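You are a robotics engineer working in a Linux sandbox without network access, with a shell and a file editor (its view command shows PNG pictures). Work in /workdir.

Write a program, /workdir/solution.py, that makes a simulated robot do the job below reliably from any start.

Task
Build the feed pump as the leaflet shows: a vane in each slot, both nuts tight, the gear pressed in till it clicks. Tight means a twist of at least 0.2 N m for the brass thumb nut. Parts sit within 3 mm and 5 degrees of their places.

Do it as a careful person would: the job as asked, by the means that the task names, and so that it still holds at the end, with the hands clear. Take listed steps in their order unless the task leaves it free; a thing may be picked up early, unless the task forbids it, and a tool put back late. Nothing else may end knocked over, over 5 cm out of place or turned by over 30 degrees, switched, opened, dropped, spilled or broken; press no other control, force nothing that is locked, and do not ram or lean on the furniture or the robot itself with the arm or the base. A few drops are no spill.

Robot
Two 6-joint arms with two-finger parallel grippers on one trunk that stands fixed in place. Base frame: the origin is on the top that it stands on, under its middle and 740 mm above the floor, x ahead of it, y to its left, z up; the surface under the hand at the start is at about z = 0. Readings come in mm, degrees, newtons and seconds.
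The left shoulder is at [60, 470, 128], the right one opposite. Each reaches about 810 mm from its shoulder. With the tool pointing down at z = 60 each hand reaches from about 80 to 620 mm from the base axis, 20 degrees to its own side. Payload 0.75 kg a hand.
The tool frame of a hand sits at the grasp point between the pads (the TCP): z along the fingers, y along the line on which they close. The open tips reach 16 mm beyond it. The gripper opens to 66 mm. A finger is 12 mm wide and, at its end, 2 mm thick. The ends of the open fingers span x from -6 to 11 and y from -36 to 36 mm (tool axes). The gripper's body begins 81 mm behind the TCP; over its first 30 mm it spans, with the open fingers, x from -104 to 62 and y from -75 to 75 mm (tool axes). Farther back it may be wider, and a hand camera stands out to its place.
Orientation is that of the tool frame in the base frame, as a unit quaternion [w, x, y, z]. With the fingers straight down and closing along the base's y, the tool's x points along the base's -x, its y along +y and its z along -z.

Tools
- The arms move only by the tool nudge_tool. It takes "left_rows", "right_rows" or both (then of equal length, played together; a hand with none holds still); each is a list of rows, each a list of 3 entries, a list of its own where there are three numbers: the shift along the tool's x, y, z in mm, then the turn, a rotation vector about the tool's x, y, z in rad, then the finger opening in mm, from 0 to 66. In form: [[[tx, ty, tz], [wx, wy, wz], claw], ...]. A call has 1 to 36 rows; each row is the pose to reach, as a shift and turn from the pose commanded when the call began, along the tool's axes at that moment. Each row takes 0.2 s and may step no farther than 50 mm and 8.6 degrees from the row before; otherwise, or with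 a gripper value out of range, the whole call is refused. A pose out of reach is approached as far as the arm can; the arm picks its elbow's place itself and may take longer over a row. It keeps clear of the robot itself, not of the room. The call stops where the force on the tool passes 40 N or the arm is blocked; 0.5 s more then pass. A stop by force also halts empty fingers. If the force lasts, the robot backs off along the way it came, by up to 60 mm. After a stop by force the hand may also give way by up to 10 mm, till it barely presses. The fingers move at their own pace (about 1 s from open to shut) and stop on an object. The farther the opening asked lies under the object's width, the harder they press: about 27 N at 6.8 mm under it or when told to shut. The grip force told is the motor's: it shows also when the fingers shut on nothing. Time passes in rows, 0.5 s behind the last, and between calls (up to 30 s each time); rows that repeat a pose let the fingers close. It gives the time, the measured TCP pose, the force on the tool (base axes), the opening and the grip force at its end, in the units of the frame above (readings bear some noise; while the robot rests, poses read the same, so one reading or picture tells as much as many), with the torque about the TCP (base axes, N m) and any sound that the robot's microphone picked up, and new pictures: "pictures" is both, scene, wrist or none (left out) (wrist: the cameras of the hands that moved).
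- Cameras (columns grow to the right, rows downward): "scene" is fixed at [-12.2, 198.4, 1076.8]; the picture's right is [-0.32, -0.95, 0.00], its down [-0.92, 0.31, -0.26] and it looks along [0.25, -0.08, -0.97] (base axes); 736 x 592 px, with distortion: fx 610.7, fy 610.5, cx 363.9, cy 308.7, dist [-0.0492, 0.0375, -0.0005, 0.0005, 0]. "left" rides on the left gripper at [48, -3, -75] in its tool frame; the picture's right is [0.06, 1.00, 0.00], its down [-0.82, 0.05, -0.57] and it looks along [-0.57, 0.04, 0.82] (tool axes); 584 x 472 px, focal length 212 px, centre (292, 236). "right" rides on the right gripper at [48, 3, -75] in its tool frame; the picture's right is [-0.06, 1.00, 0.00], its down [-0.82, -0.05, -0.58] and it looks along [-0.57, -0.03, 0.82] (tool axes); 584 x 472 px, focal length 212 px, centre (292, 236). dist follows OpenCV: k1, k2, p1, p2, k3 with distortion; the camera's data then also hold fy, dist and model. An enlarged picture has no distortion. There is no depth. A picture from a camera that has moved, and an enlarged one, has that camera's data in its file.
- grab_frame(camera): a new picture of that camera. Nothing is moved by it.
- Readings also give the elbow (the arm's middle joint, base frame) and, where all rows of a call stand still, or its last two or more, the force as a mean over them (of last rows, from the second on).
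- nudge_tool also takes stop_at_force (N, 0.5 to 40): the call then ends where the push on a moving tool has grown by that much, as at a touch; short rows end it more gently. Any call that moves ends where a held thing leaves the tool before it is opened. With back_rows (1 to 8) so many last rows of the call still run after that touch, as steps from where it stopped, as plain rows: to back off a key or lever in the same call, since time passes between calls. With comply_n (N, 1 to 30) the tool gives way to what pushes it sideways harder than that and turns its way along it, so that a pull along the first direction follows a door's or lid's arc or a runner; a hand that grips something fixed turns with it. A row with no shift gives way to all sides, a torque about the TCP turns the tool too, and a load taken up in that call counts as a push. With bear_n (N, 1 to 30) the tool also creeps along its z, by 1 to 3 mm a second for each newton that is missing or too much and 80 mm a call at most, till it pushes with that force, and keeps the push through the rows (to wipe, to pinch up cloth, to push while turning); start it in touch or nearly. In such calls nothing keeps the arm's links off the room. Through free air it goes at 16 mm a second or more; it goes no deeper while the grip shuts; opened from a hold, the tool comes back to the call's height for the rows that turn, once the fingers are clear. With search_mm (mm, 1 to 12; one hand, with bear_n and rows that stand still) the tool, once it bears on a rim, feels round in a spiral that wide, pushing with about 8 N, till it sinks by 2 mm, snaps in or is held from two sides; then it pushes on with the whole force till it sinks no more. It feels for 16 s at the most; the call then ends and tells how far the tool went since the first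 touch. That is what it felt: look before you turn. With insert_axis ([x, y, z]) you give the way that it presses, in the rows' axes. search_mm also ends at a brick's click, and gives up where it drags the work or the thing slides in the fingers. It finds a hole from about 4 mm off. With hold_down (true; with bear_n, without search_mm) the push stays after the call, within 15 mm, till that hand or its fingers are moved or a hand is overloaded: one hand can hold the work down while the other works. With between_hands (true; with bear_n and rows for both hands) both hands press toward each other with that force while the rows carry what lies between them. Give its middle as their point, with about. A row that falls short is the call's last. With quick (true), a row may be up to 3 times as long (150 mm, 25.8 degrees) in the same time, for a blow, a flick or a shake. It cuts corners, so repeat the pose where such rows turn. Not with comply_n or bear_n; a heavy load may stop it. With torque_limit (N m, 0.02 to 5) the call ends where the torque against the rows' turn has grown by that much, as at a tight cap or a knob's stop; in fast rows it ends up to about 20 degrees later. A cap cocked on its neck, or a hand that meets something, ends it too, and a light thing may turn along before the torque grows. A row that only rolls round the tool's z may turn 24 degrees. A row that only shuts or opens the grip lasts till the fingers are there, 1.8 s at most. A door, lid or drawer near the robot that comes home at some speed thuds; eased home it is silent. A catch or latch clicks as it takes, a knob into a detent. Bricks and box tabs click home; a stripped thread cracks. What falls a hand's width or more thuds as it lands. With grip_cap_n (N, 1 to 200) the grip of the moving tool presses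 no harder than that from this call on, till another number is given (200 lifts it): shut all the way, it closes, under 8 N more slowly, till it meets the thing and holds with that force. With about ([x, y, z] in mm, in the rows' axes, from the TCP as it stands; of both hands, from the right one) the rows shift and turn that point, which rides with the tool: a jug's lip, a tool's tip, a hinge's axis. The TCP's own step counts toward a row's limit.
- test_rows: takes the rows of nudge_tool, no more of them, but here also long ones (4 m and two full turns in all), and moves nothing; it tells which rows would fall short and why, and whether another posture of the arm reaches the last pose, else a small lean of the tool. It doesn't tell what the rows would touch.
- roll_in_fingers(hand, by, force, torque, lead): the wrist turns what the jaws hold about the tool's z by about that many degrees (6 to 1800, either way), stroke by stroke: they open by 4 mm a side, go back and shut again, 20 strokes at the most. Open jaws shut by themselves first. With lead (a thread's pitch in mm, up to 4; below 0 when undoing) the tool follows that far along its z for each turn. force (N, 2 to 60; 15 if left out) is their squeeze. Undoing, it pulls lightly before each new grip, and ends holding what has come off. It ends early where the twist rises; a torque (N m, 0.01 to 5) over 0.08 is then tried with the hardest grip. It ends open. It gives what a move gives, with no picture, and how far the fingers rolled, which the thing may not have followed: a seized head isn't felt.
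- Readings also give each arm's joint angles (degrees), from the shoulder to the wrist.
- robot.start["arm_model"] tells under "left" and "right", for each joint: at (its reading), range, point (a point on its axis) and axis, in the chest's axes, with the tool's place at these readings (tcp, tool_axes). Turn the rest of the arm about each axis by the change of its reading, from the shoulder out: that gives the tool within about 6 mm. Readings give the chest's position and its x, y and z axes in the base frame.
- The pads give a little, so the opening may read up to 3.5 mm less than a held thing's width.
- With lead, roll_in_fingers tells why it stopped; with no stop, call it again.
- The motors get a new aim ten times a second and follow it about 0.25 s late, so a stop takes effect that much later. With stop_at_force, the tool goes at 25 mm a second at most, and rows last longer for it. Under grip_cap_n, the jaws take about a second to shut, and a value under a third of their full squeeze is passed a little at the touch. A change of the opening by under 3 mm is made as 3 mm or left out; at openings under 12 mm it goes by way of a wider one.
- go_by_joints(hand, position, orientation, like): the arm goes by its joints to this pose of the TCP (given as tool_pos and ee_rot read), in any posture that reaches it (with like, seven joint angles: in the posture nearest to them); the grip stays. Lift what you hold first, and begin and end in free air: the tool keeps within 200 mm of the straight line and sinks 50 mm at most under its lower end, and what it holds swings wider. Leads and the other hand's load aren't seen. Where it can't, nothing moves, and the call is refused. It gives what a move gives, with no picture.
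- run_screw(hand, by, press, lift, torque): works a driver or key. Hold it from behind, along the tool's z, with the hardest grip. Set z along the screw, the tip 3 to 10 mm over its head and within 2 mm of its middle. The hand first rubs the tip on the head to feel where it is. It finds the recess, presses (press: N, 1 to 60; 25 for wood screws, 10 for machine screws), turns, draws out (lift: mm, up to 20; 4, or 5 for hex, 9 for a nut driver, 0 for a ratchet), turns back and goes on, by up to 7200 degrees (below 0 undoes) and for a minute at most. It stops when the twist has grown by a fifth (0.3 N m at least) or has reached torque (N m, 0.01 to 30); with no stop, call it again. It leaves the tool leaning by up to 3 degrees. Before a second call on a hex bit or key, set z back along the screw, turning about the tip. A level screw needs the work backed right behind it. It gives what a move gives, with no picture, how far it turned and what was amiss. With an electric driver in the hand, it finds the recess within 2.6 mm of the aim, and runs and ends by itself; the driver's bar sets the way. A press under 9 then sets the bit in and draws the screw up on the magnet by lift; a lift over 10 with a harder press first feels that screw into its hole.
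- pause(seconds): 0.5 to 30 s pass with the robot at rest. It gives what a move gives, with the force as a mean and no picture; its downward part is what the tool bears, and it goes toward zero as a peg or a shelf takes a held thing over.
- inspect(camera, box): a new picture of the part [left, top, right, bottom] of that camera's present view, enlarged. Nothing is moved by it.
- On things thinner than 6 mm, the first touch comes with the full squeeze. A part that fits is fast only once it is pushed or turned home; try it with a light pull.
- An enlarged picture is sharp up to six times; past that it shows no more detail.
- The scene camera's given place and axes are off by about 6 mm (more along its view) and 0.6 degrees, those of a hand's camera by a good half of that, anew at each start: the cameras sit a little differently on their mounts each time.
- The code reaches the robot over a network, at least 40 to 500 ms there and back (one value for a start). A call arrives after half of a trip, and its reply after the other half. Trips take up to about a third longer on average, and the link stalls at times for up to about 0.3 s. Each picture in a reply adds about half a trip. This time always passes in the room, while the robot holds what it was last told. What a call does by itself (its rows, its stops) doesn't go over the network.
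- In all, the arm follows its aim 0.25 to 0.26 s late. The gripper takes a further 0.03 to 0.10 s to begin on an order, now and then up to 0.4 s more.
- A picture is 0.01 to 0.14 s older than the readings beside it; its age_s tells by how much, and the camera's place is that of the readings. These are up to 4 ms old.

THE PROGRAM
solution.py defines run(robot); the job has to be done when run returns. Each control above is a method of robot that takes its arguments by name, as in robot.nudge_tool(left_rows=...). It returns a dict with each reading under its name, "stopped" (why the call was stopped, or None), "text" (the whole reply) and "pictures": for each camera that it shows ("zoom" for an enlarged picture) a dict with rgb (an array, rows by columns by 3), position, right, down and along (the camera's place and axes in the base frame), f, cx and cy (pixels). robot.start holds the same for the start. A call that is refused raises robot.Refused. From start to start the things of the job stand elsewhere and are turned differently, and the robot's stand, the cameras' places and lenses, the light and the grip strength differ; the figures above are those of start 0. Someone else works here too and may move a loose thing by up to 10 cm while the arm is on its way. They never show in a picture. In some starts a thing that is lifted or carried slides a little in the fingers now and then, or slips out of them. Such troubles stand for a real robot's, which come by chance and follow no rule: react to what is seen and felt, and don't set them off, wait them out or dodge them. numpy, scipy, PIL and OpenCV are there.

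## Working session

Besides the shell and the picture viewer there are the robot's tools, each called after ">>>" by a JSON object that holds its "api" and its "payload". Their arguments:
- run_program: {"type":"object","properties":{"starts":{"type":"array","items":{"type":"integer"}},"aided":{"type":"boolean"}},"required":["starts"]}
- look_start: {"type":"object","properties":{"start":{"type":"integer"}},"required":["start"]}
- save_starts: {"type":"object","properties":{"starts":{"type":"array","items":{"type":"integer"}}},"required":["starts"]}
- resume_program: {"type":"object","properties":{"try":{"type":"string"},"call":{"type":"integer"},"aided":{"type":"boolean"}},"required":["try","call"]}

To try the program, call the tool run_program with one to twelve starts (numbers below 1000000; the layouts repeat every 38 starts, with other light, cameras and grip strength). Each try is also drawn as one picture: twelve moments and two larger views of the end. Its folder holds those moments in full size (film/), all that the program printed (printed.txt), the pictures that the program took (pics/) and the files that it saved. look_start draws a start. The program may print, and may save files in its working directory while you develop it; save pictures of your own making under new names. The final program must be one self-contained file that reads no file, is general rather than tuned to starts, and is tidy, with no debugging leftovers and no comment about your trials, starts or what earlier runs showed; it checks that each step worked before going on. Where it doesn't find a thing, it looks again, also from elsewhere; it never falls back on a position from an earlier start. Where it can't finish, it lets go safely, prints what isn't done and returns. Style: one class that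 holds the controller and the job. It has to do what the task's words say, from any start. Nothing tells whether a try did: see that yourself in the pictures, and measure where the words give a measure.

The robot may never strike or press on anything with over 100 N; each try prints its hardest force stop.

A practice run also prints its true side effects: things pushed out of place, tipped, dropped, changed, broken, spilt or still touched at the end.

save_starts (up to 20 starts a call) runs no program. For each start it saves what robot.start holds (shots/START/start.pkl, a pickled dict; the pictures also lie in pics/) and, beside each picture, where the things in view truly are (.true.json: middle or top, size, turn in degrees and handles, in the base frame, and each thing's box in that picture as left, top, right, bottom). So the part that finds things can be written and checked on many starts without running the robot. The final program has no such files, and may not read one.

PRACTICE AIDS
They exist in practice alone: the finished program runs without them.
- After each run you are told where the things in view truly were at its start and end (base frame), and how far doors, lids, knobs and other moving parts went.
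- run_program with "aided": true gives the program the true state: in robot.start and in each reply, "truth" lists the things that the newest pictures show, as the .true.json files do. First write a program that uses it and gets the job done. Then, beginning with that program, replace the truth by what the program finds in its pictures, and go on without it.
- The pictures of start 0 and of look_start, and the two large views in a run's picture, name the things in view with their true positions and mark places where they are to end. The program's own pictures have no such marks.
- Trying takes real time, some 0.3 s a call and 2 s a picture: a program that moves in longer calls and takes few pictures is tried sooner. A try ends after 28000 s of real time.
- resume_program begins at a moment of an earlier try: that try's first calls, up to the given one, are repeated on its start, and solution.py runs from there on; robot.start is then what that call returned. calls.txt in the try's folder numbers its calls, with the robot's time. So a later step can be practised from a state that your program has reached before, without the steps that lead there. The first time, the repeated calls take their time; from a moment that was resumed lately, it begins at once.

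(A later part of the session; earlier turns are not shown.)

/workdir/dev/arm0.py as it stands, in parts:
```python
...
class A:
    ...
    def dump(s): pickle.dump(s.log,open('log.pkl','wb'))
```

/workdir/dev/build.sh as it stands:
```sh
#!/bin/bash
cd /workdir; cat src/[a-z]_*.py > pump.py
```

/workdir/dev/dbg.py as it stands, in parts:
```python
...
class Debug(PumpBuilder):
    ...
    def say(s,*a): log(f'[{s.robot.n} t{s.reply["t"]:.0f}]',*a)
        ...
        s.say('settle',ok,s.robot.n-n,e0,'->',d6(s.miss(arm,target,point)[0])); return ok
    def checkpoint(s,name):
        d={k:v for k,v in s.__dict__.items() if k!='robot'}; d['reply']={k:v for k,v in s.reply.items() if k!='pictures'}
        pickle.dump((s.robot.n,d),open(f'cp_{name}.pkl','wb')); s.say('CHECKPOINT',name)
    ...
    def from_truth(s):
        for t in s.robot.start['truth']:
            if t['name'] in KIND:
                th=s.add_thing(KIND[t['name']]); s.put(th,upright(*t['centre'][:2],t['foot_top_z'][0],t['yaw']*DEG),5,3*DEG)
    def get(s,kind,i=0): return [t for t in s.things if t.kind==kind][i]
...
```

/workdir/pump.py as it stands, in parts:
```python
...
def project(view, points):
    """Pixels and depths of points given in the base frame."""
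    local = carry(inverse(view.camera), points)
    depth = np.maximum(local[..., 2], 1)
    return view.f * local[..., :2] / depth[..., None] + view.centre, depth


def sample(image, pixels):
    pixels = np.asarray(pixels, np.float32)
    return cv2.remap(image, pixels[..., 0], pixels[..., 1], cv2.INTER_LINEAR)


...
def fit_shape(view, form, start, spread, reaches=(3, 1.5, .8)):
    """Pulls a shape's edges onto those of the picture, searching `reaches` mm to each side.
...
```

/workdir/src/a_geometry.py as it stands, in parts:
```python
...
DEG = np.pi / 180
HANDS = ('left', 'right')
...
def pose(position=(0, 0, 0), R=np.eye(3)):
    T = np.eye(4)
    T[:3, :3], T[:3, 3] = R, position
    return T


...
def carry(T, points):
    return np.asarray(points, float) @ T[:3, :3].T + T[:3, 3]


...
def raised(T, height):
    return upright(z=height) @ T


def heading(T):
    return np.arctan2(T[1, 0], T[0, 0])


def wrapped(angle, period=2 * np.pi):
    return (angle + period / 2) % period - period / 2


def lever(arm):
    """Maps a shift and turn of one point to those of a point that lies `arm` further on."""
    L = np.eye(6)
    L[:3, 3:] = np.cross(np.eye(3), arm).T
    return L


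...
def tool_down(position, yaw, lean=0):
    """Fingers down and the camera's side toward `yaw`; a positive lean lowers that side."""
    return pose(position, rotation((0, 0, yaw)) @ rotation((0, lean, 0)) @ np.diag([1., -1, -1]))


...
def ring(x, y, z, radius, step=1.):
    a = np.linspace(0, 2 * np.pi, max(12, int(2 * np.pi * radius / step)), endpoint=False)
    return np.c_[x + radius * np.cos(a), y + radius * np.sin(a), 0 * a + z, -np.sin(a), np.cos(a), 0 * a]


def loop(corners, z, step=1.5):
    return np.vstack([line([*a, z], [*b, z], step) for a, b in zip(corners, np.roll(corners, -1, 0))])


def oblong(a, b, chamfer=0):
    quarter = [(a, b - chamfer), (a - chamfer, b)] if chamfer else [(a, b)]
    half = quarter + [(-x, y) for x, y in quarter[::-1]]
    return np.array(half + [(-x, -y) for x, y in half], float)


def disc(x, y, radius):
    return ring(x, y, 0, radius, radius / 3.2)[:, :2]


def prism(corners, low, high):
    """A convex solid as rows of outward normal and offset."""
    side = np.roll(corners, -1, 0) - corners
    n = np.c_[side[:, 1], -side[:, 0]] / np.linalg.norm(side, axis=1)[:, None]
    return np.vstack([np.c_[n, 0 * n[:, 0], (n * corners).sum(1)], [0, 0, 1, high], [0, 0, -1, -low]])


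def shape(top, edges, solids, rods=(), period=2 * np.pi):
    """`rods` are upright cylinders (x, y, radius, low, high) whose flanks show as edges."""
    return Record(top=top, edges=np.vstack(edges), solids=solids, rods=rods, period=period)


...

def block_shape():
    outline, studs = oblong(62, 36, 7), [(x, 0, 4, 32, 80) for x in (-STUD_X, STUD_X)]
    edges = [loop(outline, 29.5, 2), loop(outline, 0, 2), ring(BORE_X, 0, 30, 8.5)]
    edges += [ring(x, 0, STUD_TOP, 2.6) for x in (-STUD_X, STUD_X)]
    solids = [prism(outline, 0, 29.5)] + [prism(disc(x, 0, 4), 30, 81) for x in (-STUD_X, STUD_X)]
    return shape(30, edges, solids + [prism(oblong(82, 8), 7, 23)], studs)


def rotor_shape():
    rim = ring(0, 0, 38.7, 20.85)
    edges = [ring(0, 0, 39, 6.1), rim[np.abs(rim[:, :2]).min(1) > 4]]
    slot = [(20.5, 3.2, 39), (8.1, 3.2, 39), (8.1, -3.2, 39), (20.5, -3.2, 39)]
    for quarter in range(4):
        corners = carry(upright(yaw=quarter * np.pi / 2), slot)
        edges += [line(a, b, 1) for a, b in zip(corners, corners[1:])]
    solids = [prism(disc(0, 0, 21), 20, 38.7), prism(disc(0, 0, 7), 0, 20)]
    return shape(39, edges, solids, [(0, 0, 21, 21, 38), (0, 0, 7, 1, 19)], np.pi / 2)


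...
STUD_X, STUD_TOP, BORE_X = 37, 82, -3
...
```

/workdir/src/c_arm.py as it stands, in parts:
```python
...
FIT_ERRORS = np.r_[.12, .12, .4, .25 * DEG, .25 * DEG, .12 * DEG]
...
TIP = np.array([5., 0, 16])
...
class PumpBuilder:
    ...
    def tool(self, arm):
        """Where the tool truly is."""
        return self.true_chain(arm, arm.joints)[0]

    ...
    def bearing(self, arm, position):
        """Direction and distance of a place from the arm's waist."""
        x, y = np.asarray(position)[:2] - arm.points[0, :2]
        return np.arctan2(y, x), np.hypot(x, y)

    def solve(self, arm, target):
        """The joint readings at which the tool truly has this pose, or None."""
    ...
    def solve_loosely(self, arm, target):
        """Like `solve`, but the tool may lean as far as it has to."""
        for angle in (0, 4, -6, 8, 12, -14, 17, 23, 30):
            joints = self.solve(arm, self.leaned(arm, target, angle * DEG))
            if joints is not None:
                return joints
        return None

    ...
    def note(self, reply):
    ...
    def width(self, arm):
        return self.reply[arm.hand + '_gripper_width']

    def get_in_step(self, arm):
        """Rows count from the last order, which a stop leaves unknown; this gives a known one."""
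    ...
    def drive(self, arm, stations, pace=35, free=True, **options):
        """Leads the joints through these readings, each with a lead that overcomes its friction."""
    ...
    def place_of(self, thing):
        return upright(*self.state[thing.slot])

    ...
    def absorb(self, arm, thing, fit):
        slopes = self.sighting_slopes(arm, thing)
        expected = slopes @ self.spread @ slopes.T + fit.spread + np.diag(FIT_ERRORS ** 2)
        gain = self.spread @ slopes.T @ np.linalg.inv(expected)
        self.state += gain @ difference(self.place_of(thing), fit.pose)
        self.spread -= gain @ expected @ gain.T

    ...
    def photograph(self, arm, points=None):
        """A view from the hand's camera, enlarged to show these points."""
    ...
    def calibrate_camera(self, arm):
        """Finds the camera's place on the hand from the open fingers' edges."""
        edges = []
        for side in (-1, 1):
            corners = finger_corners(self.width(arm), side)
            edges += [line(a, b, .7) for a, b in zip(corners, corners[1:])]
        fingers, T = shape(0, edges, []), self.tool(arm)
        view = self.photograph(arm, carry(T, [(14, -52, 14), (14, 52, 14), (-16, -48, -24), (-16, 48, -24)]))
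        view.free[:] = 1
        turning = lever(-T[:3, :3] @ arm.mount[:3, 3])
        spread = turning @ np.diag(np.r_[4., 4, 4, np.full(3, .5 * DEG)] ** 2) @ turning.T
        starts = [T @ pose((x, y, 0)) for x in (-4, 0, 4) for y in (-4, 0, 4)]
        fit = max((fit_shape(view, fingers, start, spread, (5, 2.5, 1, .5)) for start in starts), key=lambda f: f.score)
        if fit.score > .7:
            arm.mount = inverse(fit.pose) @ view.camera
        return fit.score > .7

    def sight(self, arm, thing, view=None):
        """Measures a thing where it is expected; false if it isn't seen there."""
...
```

View /tmp/l.png

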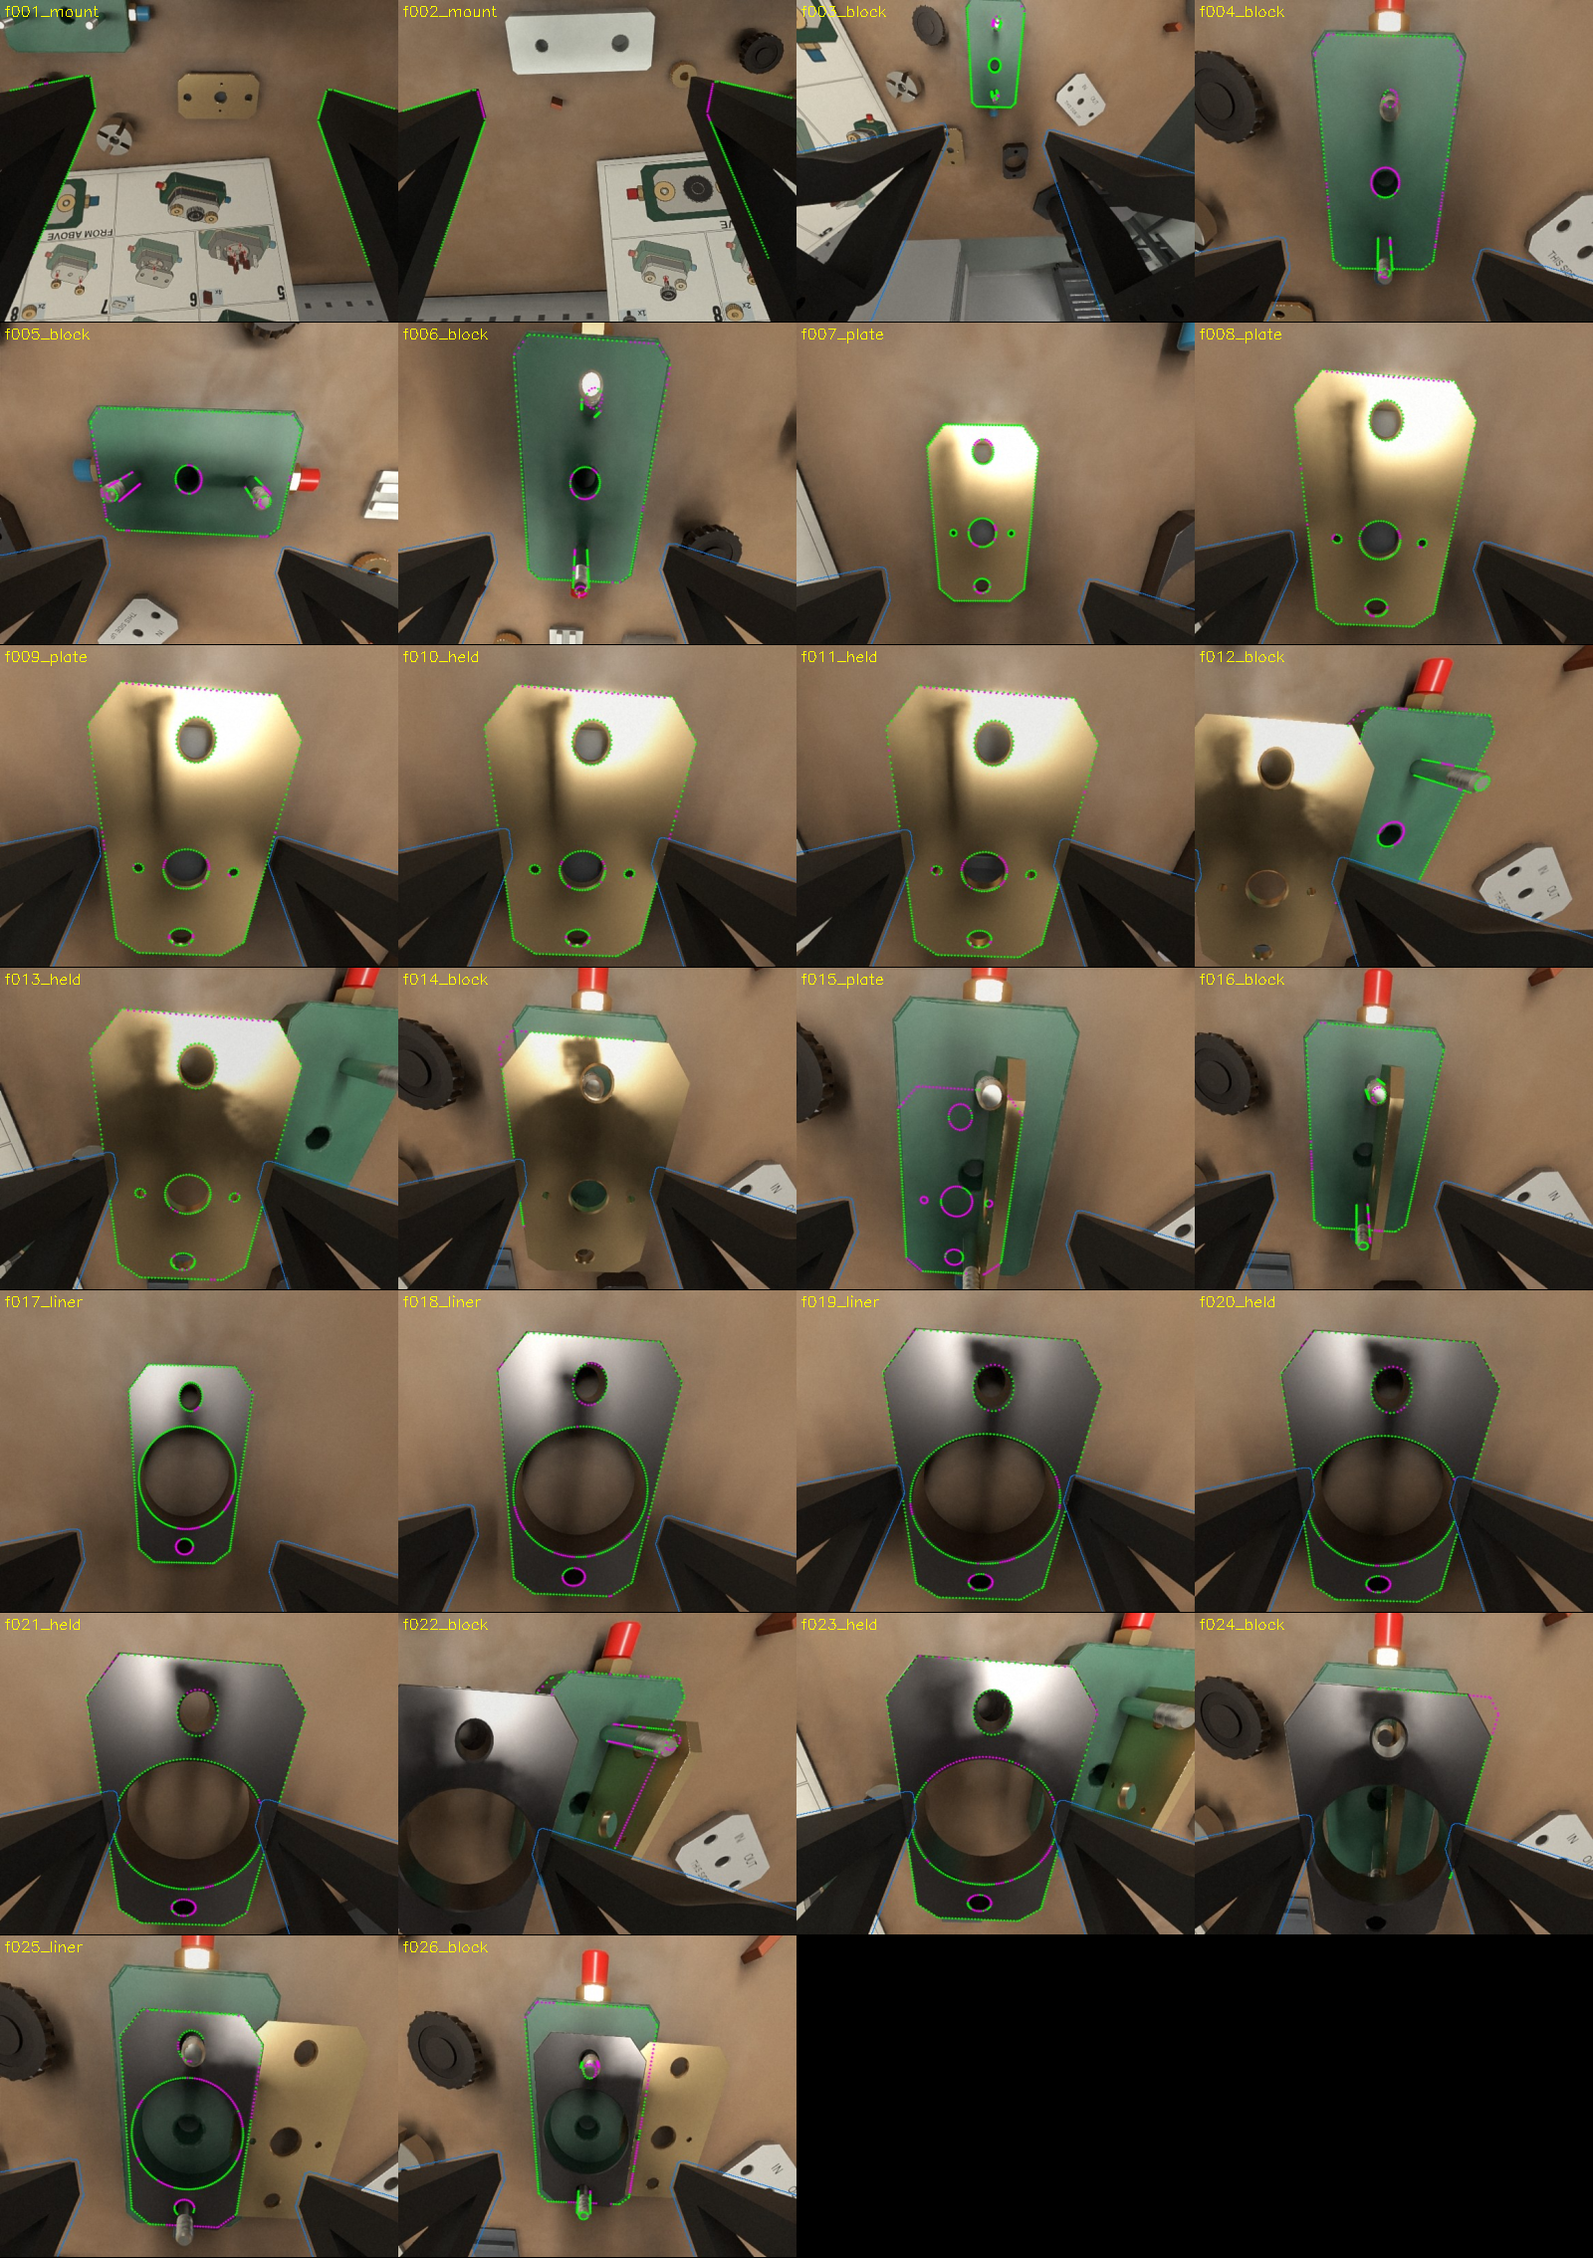

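```bash
cd /workdir/runs/012_start1; ls pics/*.png | head -12; python - <<'E'
import cv2,numpy as np
a=cv2.imread('pics/009_zoom.png');b=cv2.imread('pics/012_zoom.png')
A=cv2.resize(a[0:236,130:430],None,fx=2.6,fy=2.6,interpolation=cv2.INTER_CUBIC);B=cv2.resize(b[100:336,250:550],None,fx=2.6,fy=2.6,interpolation=cv2.INTER_CUBIC)
C=cv2.resize(a[236:472,130:430],None,fx=2.6,fy=2.6,interpolation=cv2.INTER_CUBIC);D=cv2.resize(b[100:336,20:320],None,fx=2.6,fy=2.6,interpolation=cv2.INTER_CUBIC)
cv2.imwrite('/tmp/l.png',np.vstack([np.hstack([A,B]),np.hstack([C,D])]))
E
```

```text
pics/000_left.png
pics/000_right.png
pics/000_scene.png
pics/002_zoom.png
pics/004_zoom.png
pics/008_zoom.png
pics/010_zoom.png
pics/014_zoom.png
pics/017_zoom.png
pics/020_zoom.png
pics/022_zoom.png
pics/024_zoom.png[ WARN:0@0.008] global loadsave.cpp:275 findDecoder imread_('pics/009_zoom.png'): can't open/read file: check file path/integrity
[ WARN:0@0.008] global loadsave.cpp:275 findDecoder imread_('pics/012_zoom.png'): can't open/read file: check file path/integrity
Traceback (most recent call last):
  File "<stdin>", line 3, in <module>
TypeError: 'NoneType' object is not subscriptable
```

View /tmp/l.png

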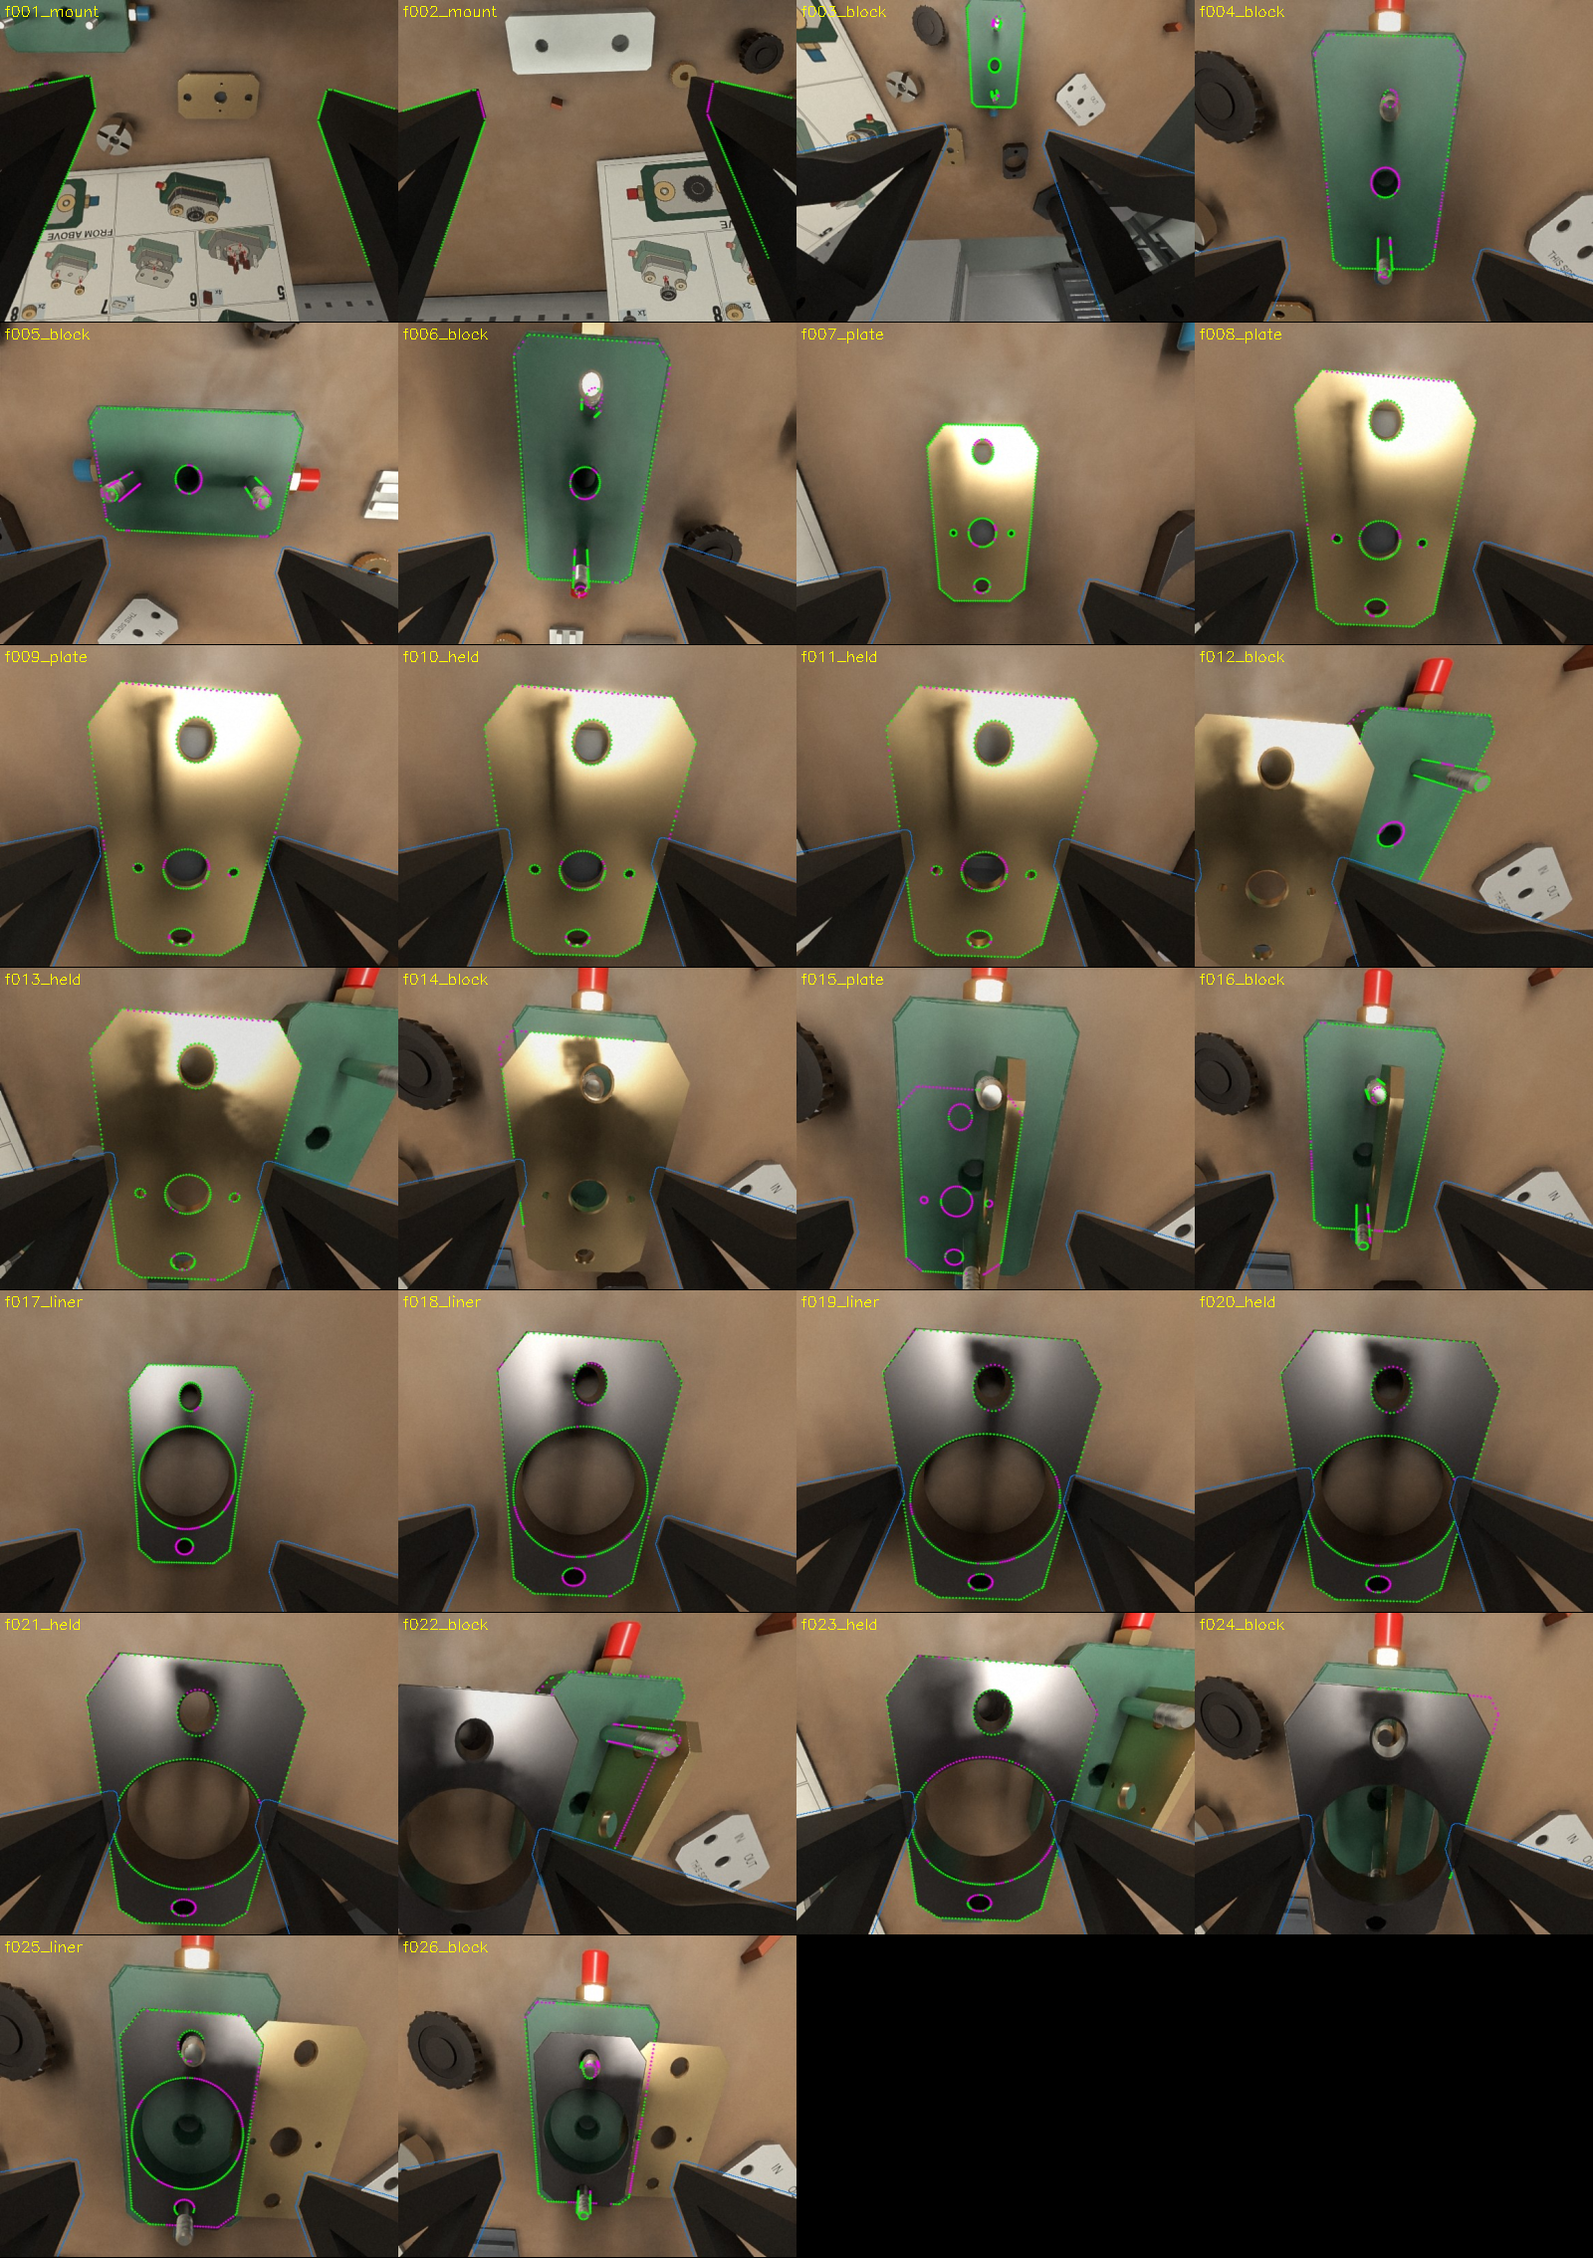

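```bash
cd /workdir/runs/012_start1; python - <<'E'
import cv2,numpy as np
a=cv2.imread('pics/010_zoom.png');b=cv2.imread('pics/014_zoom.png')
def z(x): return cv2.resize(x,None,fx=2.3,fy=2.3,interpolation=cv2.INTER_CUBIC)
A=z(a[0:236,130:430]);B=z(b[100:336,250:550]);C=z(a[236:472,130:430]);D=z(b[100:336,20:320])
cv2.imwrite('/tmp/l2.png',np.vstack([np.hstack([A,B]),np.hstack([C,D])]))
E
```

```text
(no output)
```

View /tmp/l2.png

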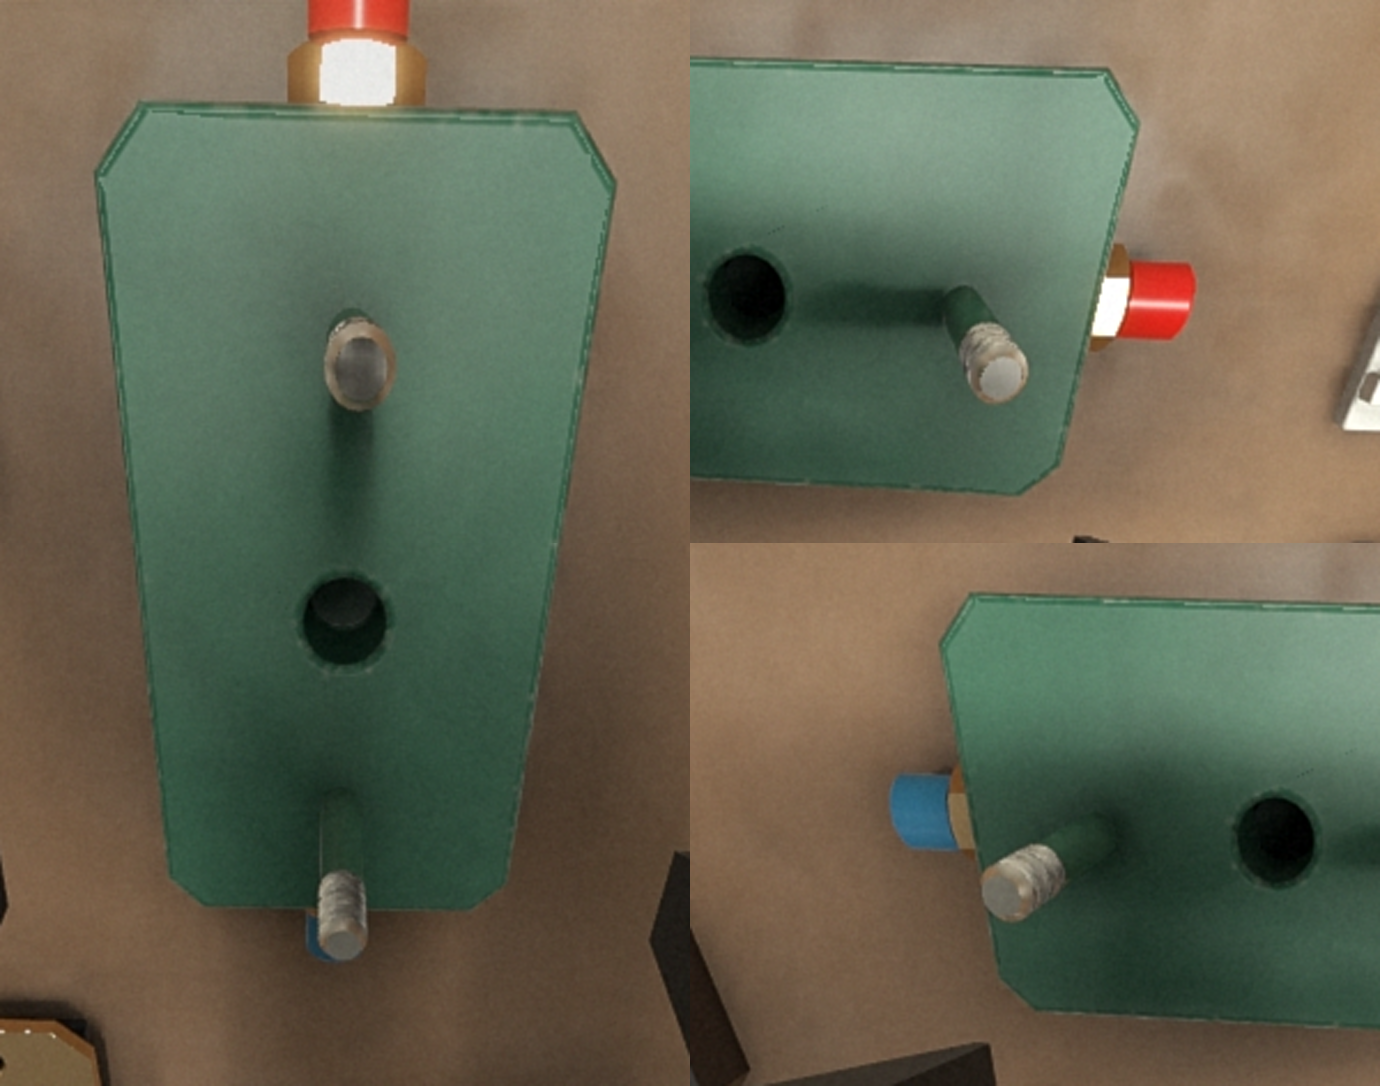

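```bash
cd /workdir; python - <<'E'
import re
p='src/a_geometry.py'; s=open(p).read()
old=s[s.index('def block_shape'):s.index('def rotor_shape')]
new='''def block_shape():
    outline, studs = oblong(62, 36, 7), [(x, 0, 4, 63, 80) for x in (-STUD_X, STUD_X)]
    edges = [loop(outline, 29, 2), loop(outline, 0, 2), ring(BORE_X, 0, 29, 7.5)]
    edges += [ring(x, 0, z, radius, .6) for x in (-STUD_X, STUD_X) for z, radius in ((STUD_TOP, 2.7), (80.7, 4))]
    solids = [prism(outline, 0, 29)] + [prism(disc(x, 0, 4), 30, 80.7) for x in (-STUD_X, STUD_X)]
    return shape(29, edges, solids + [prism(oblong(82, 8), 7, 23)], studs)


'''
s=s.replace(old,new); open(p,'w').write(s)
p='src/c_arm.py'; s=open(p).read()
old=s[s.index('        turning = lever(-T'):s.index('        if fit.score > .7:')]
new='''        points = fingers.edges[::3, :3]
        outward = np.cross(fingers.edges[::3, 3:], points - arm.mount[:3, 3]) * -np.sign(points[:, 1:2])
        outward /= np.linalg.norm(outward, axis=1)[:, None]
        shifts = np.mgrid[-9:10, -9:10, -10:11].reshape(3, -1).T
        light, dark = (sample(view.tone.mean(2), project(view, carry(T, points + shifts[:, None] + gap * outward))[0])
                       for gap in (.8, -.8))
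        start = T @ pose(shifts[np.clip(light - dark, -1, 2).mean(1).argmax()])
        turning = lever(-T[:3, :3] @ arm.mount[:3, 3])
        spread = turning @ np.diag(np.r_[3., 3, 3, np.full(3, .5 * DEG)] ** 2) @ turning.T
        fit = fit_shape(view, fingers, start, spread, (2, 1, .5))
'''
s=s.replace(old,new)
s=s.replace("@ slopes.T + fit.spread + np.diag(FIT_ERRORS ** 2)\n        gain","@ slopes.T + 9 * fit.spread + np.diag(FIT_ERRORS ** 2)\n        gain")
open(p,'w').write(s)
p='dev/dbg.py'; s=open(p).read()
s=s.replace("    def checkpoint(s,name):","""    def photograph(s,arm,points=None):
        v=super().photograph(arm,points)
        if os.environ.get('KEEP') or getattr(s,'keep',None) is not None:
            s.keep.append(dict(png=cv2.imencode('.png',v.rgb)[1],f=v.f,centre=v.centre,camera=v.camera,free=np.packbits(v.free),joints=arm.joints,hand=arm.hand,width=s.width(arm),tool=s.tool(arm),tag=getattr(s,'tag',None)))
        return v
    def checkpoint(s,name):""")
open(p,'w').write(s)
E
dev/build.sh
cat > solution.py <<'E'
import sys; sys.path.insert(0,'/workdir/dev')
from dbg import *
def tip_pose(p,yaw,lean=0): return tool_down(p,yaw,lean)@pose(-TIP)
def hop(b,arm,T,z=135):
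    A=b.tool(arm); st=[b.solve_loosely(arm,raised(A,max(0,z-A[2,3]))),b.solve_loosely(arm,raised(T,max(0,z-T[2,3]))),b.solve_loosely(arm,T)]
    if any(x is None for x in st): return False
    b.drive(arm,st,48); return True
def run(robot):
    b=Debug(robot); b.keep=[]; b.note(robot.start); b.from_truth(); L,R=b.arms
    for a in b.arms:
        b.get_in_step(a); b.tag='mount'; b.calibrate_camera(a)
    b.drive(R,[b.solve(R,tool_down((300,-330,250),np.pi))])
    rng=np.random.default_rng(0); seen={}
    for i,t in sorted(enumerate(b.things),key=lambda x:x[1].kind!='block'):
        P=b.place_of(t); az,r=b.bearing(L,P[:3,3])
        if r>545 or np.hypot(*P[:2,3])<130 or P[0,3]>440 or r<190: continue
        seen[t.kind]=seen.get(t.kind,0)+1
        if seen[t.kind]>2: continue
        b.tag=i; top={'block':85}.get(t.kind,t.form.top); y0=heading(P) if t.kind in('block','plate','liner','cover') else az
        views=[(y0+k*np.pi/2,h) for k,h in((0,80),(0,20),(1,20),(2,40),(3,10),(2,5))]
        views.sort(key=lambda v:wrapped(v[0]-az-np.pi))
        for yaw,h in views:
            P=b.place_of(t); off=rng.normal(0,3,2)+(rng.uniform(-25,0)*np.array([np.cos(yaw),np.sin(yaw)]) if t.kind in('rotor','nut','gear','vane') else 0)
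            z=max(P[2,3]+top+h,50 if t.kind in('rotor','nut','gear','vane') else 25)
            if hop(b,L,tip_pose((*(P[:2,3]+off),z),yaw)): b.sight(L,t)
    b.say(b.state[L.slot][:6]/DEG,b.state[L.slot][6:12])
    st={k:v for k,v in robot.start.items() if k!='pictures'}; st['pictures']={h:{'f':robot.start['pictures'][h]['f']} for h in HANDS}
    pickle.dump(dict(start=st,keep=b.keep,mounts=[a.mount for a in b.arms],state=b.state),open('data.pkl','wb'))
E
```

```text
(no output)
```

>>> {"api": "run_program", "payload": {"starts": [1,29,21,32], "aided": true}}

```text
start 1: the program ran to its end; ended at 190 s after 83 calls; force stops 0; side effects: none; picture: runs/013_start1/film.png
truly, at the start (base frame, mm): feed pump block middle [300.0, 100.0, 41.0], turned -90.0 degrees; bronze wear plate middle [393.0, 257.0, 15.0], turned -91.0 degrees; pump liner middle [248.0, 299.0, 10.0], turned -87.0 degrees; pump rotor middle [437.0, 132.0, 20.0], turned 56.0 degrees; pump vane middle [434.0, -129.0, 10.0], turned -114.0 degrees; pump vane middle [163.0, -78.0, 10.0], turned -10.0 degrees; pump vane middle [215.0, 9.0, 10.0], turned 50.0 degrees; pump vane middle [48.0, 54.0, 10.0], turned -28.0 degrees; pump cover middle [139.0, 159.0, 5.0], turned 141.0 degrees; brass thumb nut middle [408.0, 3.0, 8.0], turned -41.0 degrees; brass thumb nut middle [233.0, -48.0, 8.0], turned -77.0 degrees; drive gear middle [381.0, 64.0, 21.0], turned -170.0 degrees; shaft rack middle [370.0, -100.0, 13.0], turned -90.0 degrees; vane rack middle [290.0, -100.0, 6.0], turned -90.0 degrees; plate rest middle [393.0, 257.0, 6.0], turned -91.0 degrees; leaflet middle [597.0, 129.0, 133.0], turned -86.0 degrees
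truly, at the end (base frame, mm): feed pump block middle [300.0, 100.0, 41.0], turned -90.0 degrees; bronze wear plate middle [393.0, 257.0, 15.0], turned -91.0 degrees; pump liner middle [248.0, 299.0, 10.0], turned -87.0 degrees; pump rotor middle [437.0, 132.0, 20.0], turned 56.0 degrees; pump vane middle [434.0, -129.0, 10.0], turned -114.0 degrees; pump vane middle [163.0, -78.0, 10.0], turned -10.0 degrees; pump vane middle [215.0, 9.0, 10.0], turned 50.0 degrees; pump vane middle [48.0, 54.0, 10.0], turned -28.0 degrees; pump cover middle [139.0, 159.0, 5.0], turned 141.0 degrees; brass thumb nut middle [408.0, 3.0, 8.0], turned -41.0 degrees; brass thumb nut middle [233.0, -48.0, 8.0], turned -77.0 degrees; drive gear middle [381.0, 64.0, 21.0], turned -170.0 degrees; shaft rack middle [370.0, -100.0, 13.0], turned -90.0 degrees; plate rest middle [393.0, 257.0, 6.0], turned -91.0 degrees; vane rack middle [290.0, -100.0, 6.0], turned -90.0 degrees; leaflet middle [597.0, 129.0, 133.0], turned -86.0 degrees

start 29: the program ran to its end; ended at 145 s after 64 calls; force stops 0; side effects: none; picture: runs/013_start29/film.png
truly, at the start (base frame, mm): feed pump block middle [353.0, 104.0, 41.0], turned -25.0 degrees; bronze wear plate middle [371.0, 278.0, 15.0], turned -121.0 degrees; pump liner middle [381.0, -19.0, 10.0], turned -177.0 degrees; pump rotor middle [161.0, 132.0, 20.0], turned -167.0 degrees; pump vane middle [220.0, -76.0, 10.0], turned 10.0 degrees; pump vane middle [180.0, 71.0, 10.0], turned 102.0 degrees; pump vane middle [178.0, -162.0, 10.0], turned -101.0 degrees; pump vane middle [201.0, 35.0, 10.0], turned -59.0 degrees; pump cover middle [107.0, 229.0, 5.0], turned 4.0 degrees; brass thumb nut middle [163.0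, -120.0, 8.0], turned 103.0 degrees; brass thumb nut middle [129.0, -256.0, 8.0], turned -82.0 degrees; drive gear middle [441.0, -168.0, 21.0], turned 63.0 degrees; plate rest middle [371.0, 278.0, 6.0], turned -121.0 degrees; vane rack middle [290.0, -150.0, 6.0], turned -90.0 degrees; leaflet middle [606.0, 137.0, 133.0], turned -103.0 degrees; shaft rack middle [370.0, -150.0, 13.0], turned -90.0 degrees
truly, at the end (base frame, mm): feed pump block middle [353.0, 104.0, 41.0], turned -25.0 degrees; bronze wear plate middle [371.0, 278.0, 15.0], turned -121.0 degrees; pump liner middle [381.0, -19.0, 10.0], turned -177.0 degrees; pump rotor middle [161.0, 132.0, 20.0], turned -167.0 degrees; pump vane middle [220.0, -76.0, 10.0], turned 10.0 degrees; pump vane middle [180.0, 71.0, 10.0], turned 102.0 degrees; pump vane middle [178.0, -162.0, 10.0], turned -101.0 degrees; pump vane middle [201.0, 35.0, 10.0], turned -59.0 degrees; pump cover middle [107.0, 229.0, 5.0], turned 4.0 degrees; brass thumb nut middle [163.0, -120.0, 8.0], turned 103.0 degrees; brass thumb nut middle [129.0, -256.0, 8.0], turned -82.0 degrees; drive gear middle [441.0, -168.0, 21.0], turned 63.0 degrees; plate rest middle [371.0, 278.0, 6.0], turned -121.0 degrees; vane rack middle [290.0, -150.0, 6.0], turned -90.0 degrees; shaft rack middle [370.0, -150.0, 13.0], turned -90.0 degrees; scrap tray middle [275.0, -565.0, 13.0], turned -90.0 degrees

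start 21: the program ran to its end; ended at 219 s after 86 calls; force stops 0; side effects: none; picture: runs/013_start21/film.png
truly, at the start (base frame, mm): feed pump block middle [248.0, 341.0, 41.0], turned 52.0 degrees; bronze wear plate middle [429.0, 390.0, 15.0], turned -122.0 degrees; pump liner middle [401.0, 252.0, 10.0], turned -58.0 degrees; pump rotor middle [159.0, -10.0, 20.0], turned 69.0 degrees; pump vane middle [98.0, 355.0, 10.0], turned -162.0 degrees; pump vane middle [358.0, -84.0, 10.0], turned -79.0 degrees; pump vane middle [331.0, -114.0, 10.0], turned 75.0 degrees; pump vane middle [460.0, 122.0, 10.0], turned -31.0 degrees; pump cover middle [314.0, 536.0, 5.0], turned 150.0 degrees; brass thumb nut middle [119.0, 146.0, 8.0], turned 74.0 degrees; brass thumb nut middle [41.0, 153.0, 8.0], turned -67.0 degrees; drive gear middle [225.0, -44.0, 21.0], turned -142.0 degrees; sooty nozzle middle [275.0, -550.0, 121.0], turned -90.0 degrees; leaflet middle [569.0, -550.0, 133.0], turned -90.0 degrees; scrap tray middle [275.0, -365.0, 13.0], turned -90.0 degrees; new nozzle middle [275.0, -700.0, 27.0], turned -90.0 degrees
truly, at the end (base frame, mm): feed pump block middle [248.0, 341.0, 41.0], turned 52.0 degrees; bronze wear plate middle [429.0, 390.0, 15.0], turned -122.0 degrees; pump liner middle [349.0, 199.0, 10.0], turned -50.0 degrees; pump rotor middle [159.0, -10.0, 20.0], turned 69.0 degrees; pump vane middle [98.0, 355.0, 10.0], turned -162.0 degrees; pump vane middle [358.0, -84.0, 10.0], turned -79.0 degrees; pump vane middle [331.0, -114.0, 10.0], turned 75.0 degrees; pump vane middle [460.0, 122.0, 10.0], turned -31.0 degrees; pump cover middle [314.0, 536.0, 5.0], turned 150.0 degrees; brass thumb nut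 middle [119.0, 146.0, 8.0], turned 74.0 degrees; brass thumb nut middle [41.0, 153.0, 8.0], turned -67.0 degrees; drive gear middle [225.0, -44.0, 21.0], turned -142.0 degrees; vane rack middle [290.0, 50.0, 6.0], turned -90.0 degrees; shaft rack middle [370.0, 50.0, 13.0], turned -90.0 degrees; scrap tray middle [275.0, -365.0, 13.0], turned -90.0 degrees; sooty nozzle middle [275.0, -550.0, 121.0], turned -90.0 degrees

start 32: the program ran to its end; ended at 35 s after 17 calls; force stops 0; side effects: none; picture: runs/013_start32/film.png
truly, at the start (base frame, mm): feed pump block middle [91.0, 232.0, 41.0], turned 0.0 degrees; bronze wear plate middle [358.0, 388.0, 15.0], turned -98.0 degrees; pump liner middle [382.0, 220.0, 10.0], turned 89.0 degrees; pump rotor middle [312.0, 75.0, 20.0], turned 167.0 degrees; pump vane middle [204.0, 95.0, 10.0], turned -34.0 degrees; pump vane middle [179.0, -16.0, 10.0], turned -90.0 degrees; pump vane middle [389.0, 18.0, 10.0], turned 105.0 degrees; pump vane middle [332.0, 157.0, 10.0], turned -80.0 degrees; pump cover middle [259.0, 288.0, 5.0], turned -93.0 degrees; brass thumb nut middle [240.0, 162.0, 8.0], turned 34.0 degrees; brass thumb nut middle [417.0, -101.0, 8.0], turned -33.0 degrees; drive gear middle [237.0, -232.0, 21.0], turned 117.0 degrees; leaflet middle [519.0, -650.0, 133.0], turned -90.0 degrees; scrap tray middle [225.0, -465.0, 13.0], turned -90.0 degrees; plate rest middle [358.0, 388.0, 6.0], turned -98.0 degrees; leaflet middle [569.0, 178.0, 133.0], turned -93.0 degrees
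truly, at the end (base frame, mm): feed pump block middle [91.0, 232.0, 41.0], turned 0.0 degrees; bronze wear plate middle [358.0, 388.0, 15.0], turned -98.0 degrees; pump liner middle [382.0, 220.0, 10.0], turned 89.0 degrees; pump rotor middle [312.0, 75.0, 20.0], turned 167.0 degrees; pump vane middle [204.0, 95.0, 10.0], turned -34.0 degrees; pump vane middle [179.0, -16.0, 10.0], turned -90.0 degrees; pump vane middle [389.0, 18.0, 10.0], turned 105.0 degrees; pump vane middle [332.0, 157.0, 10.0], turned -80.0 degrees; pump cover middle [259.0, 288.0, 5.0], turned -93.0 degrees; brass thumb nut middle [240.0, 162.0, 8.0], turned 34.0 degrees; brass thumb nut middle [417.0, -101.0, 8.0], turned -33.0 degrees; drive gear middle [237.0, -232.0, 21.0], turned 117.0 degrees; plate rest middle [358.0, 388.0, 6.0], turned -98.0 degrees; scrap tray middle [225.0, -465.0, 13.0], turned -90.0 degrees; leaflet middle [569.0, 178.0, 133.0], turned -93.0 degrees; sooty nozzle middle [225.0, -650.0, 121.0], turned -90.0 degrees
```

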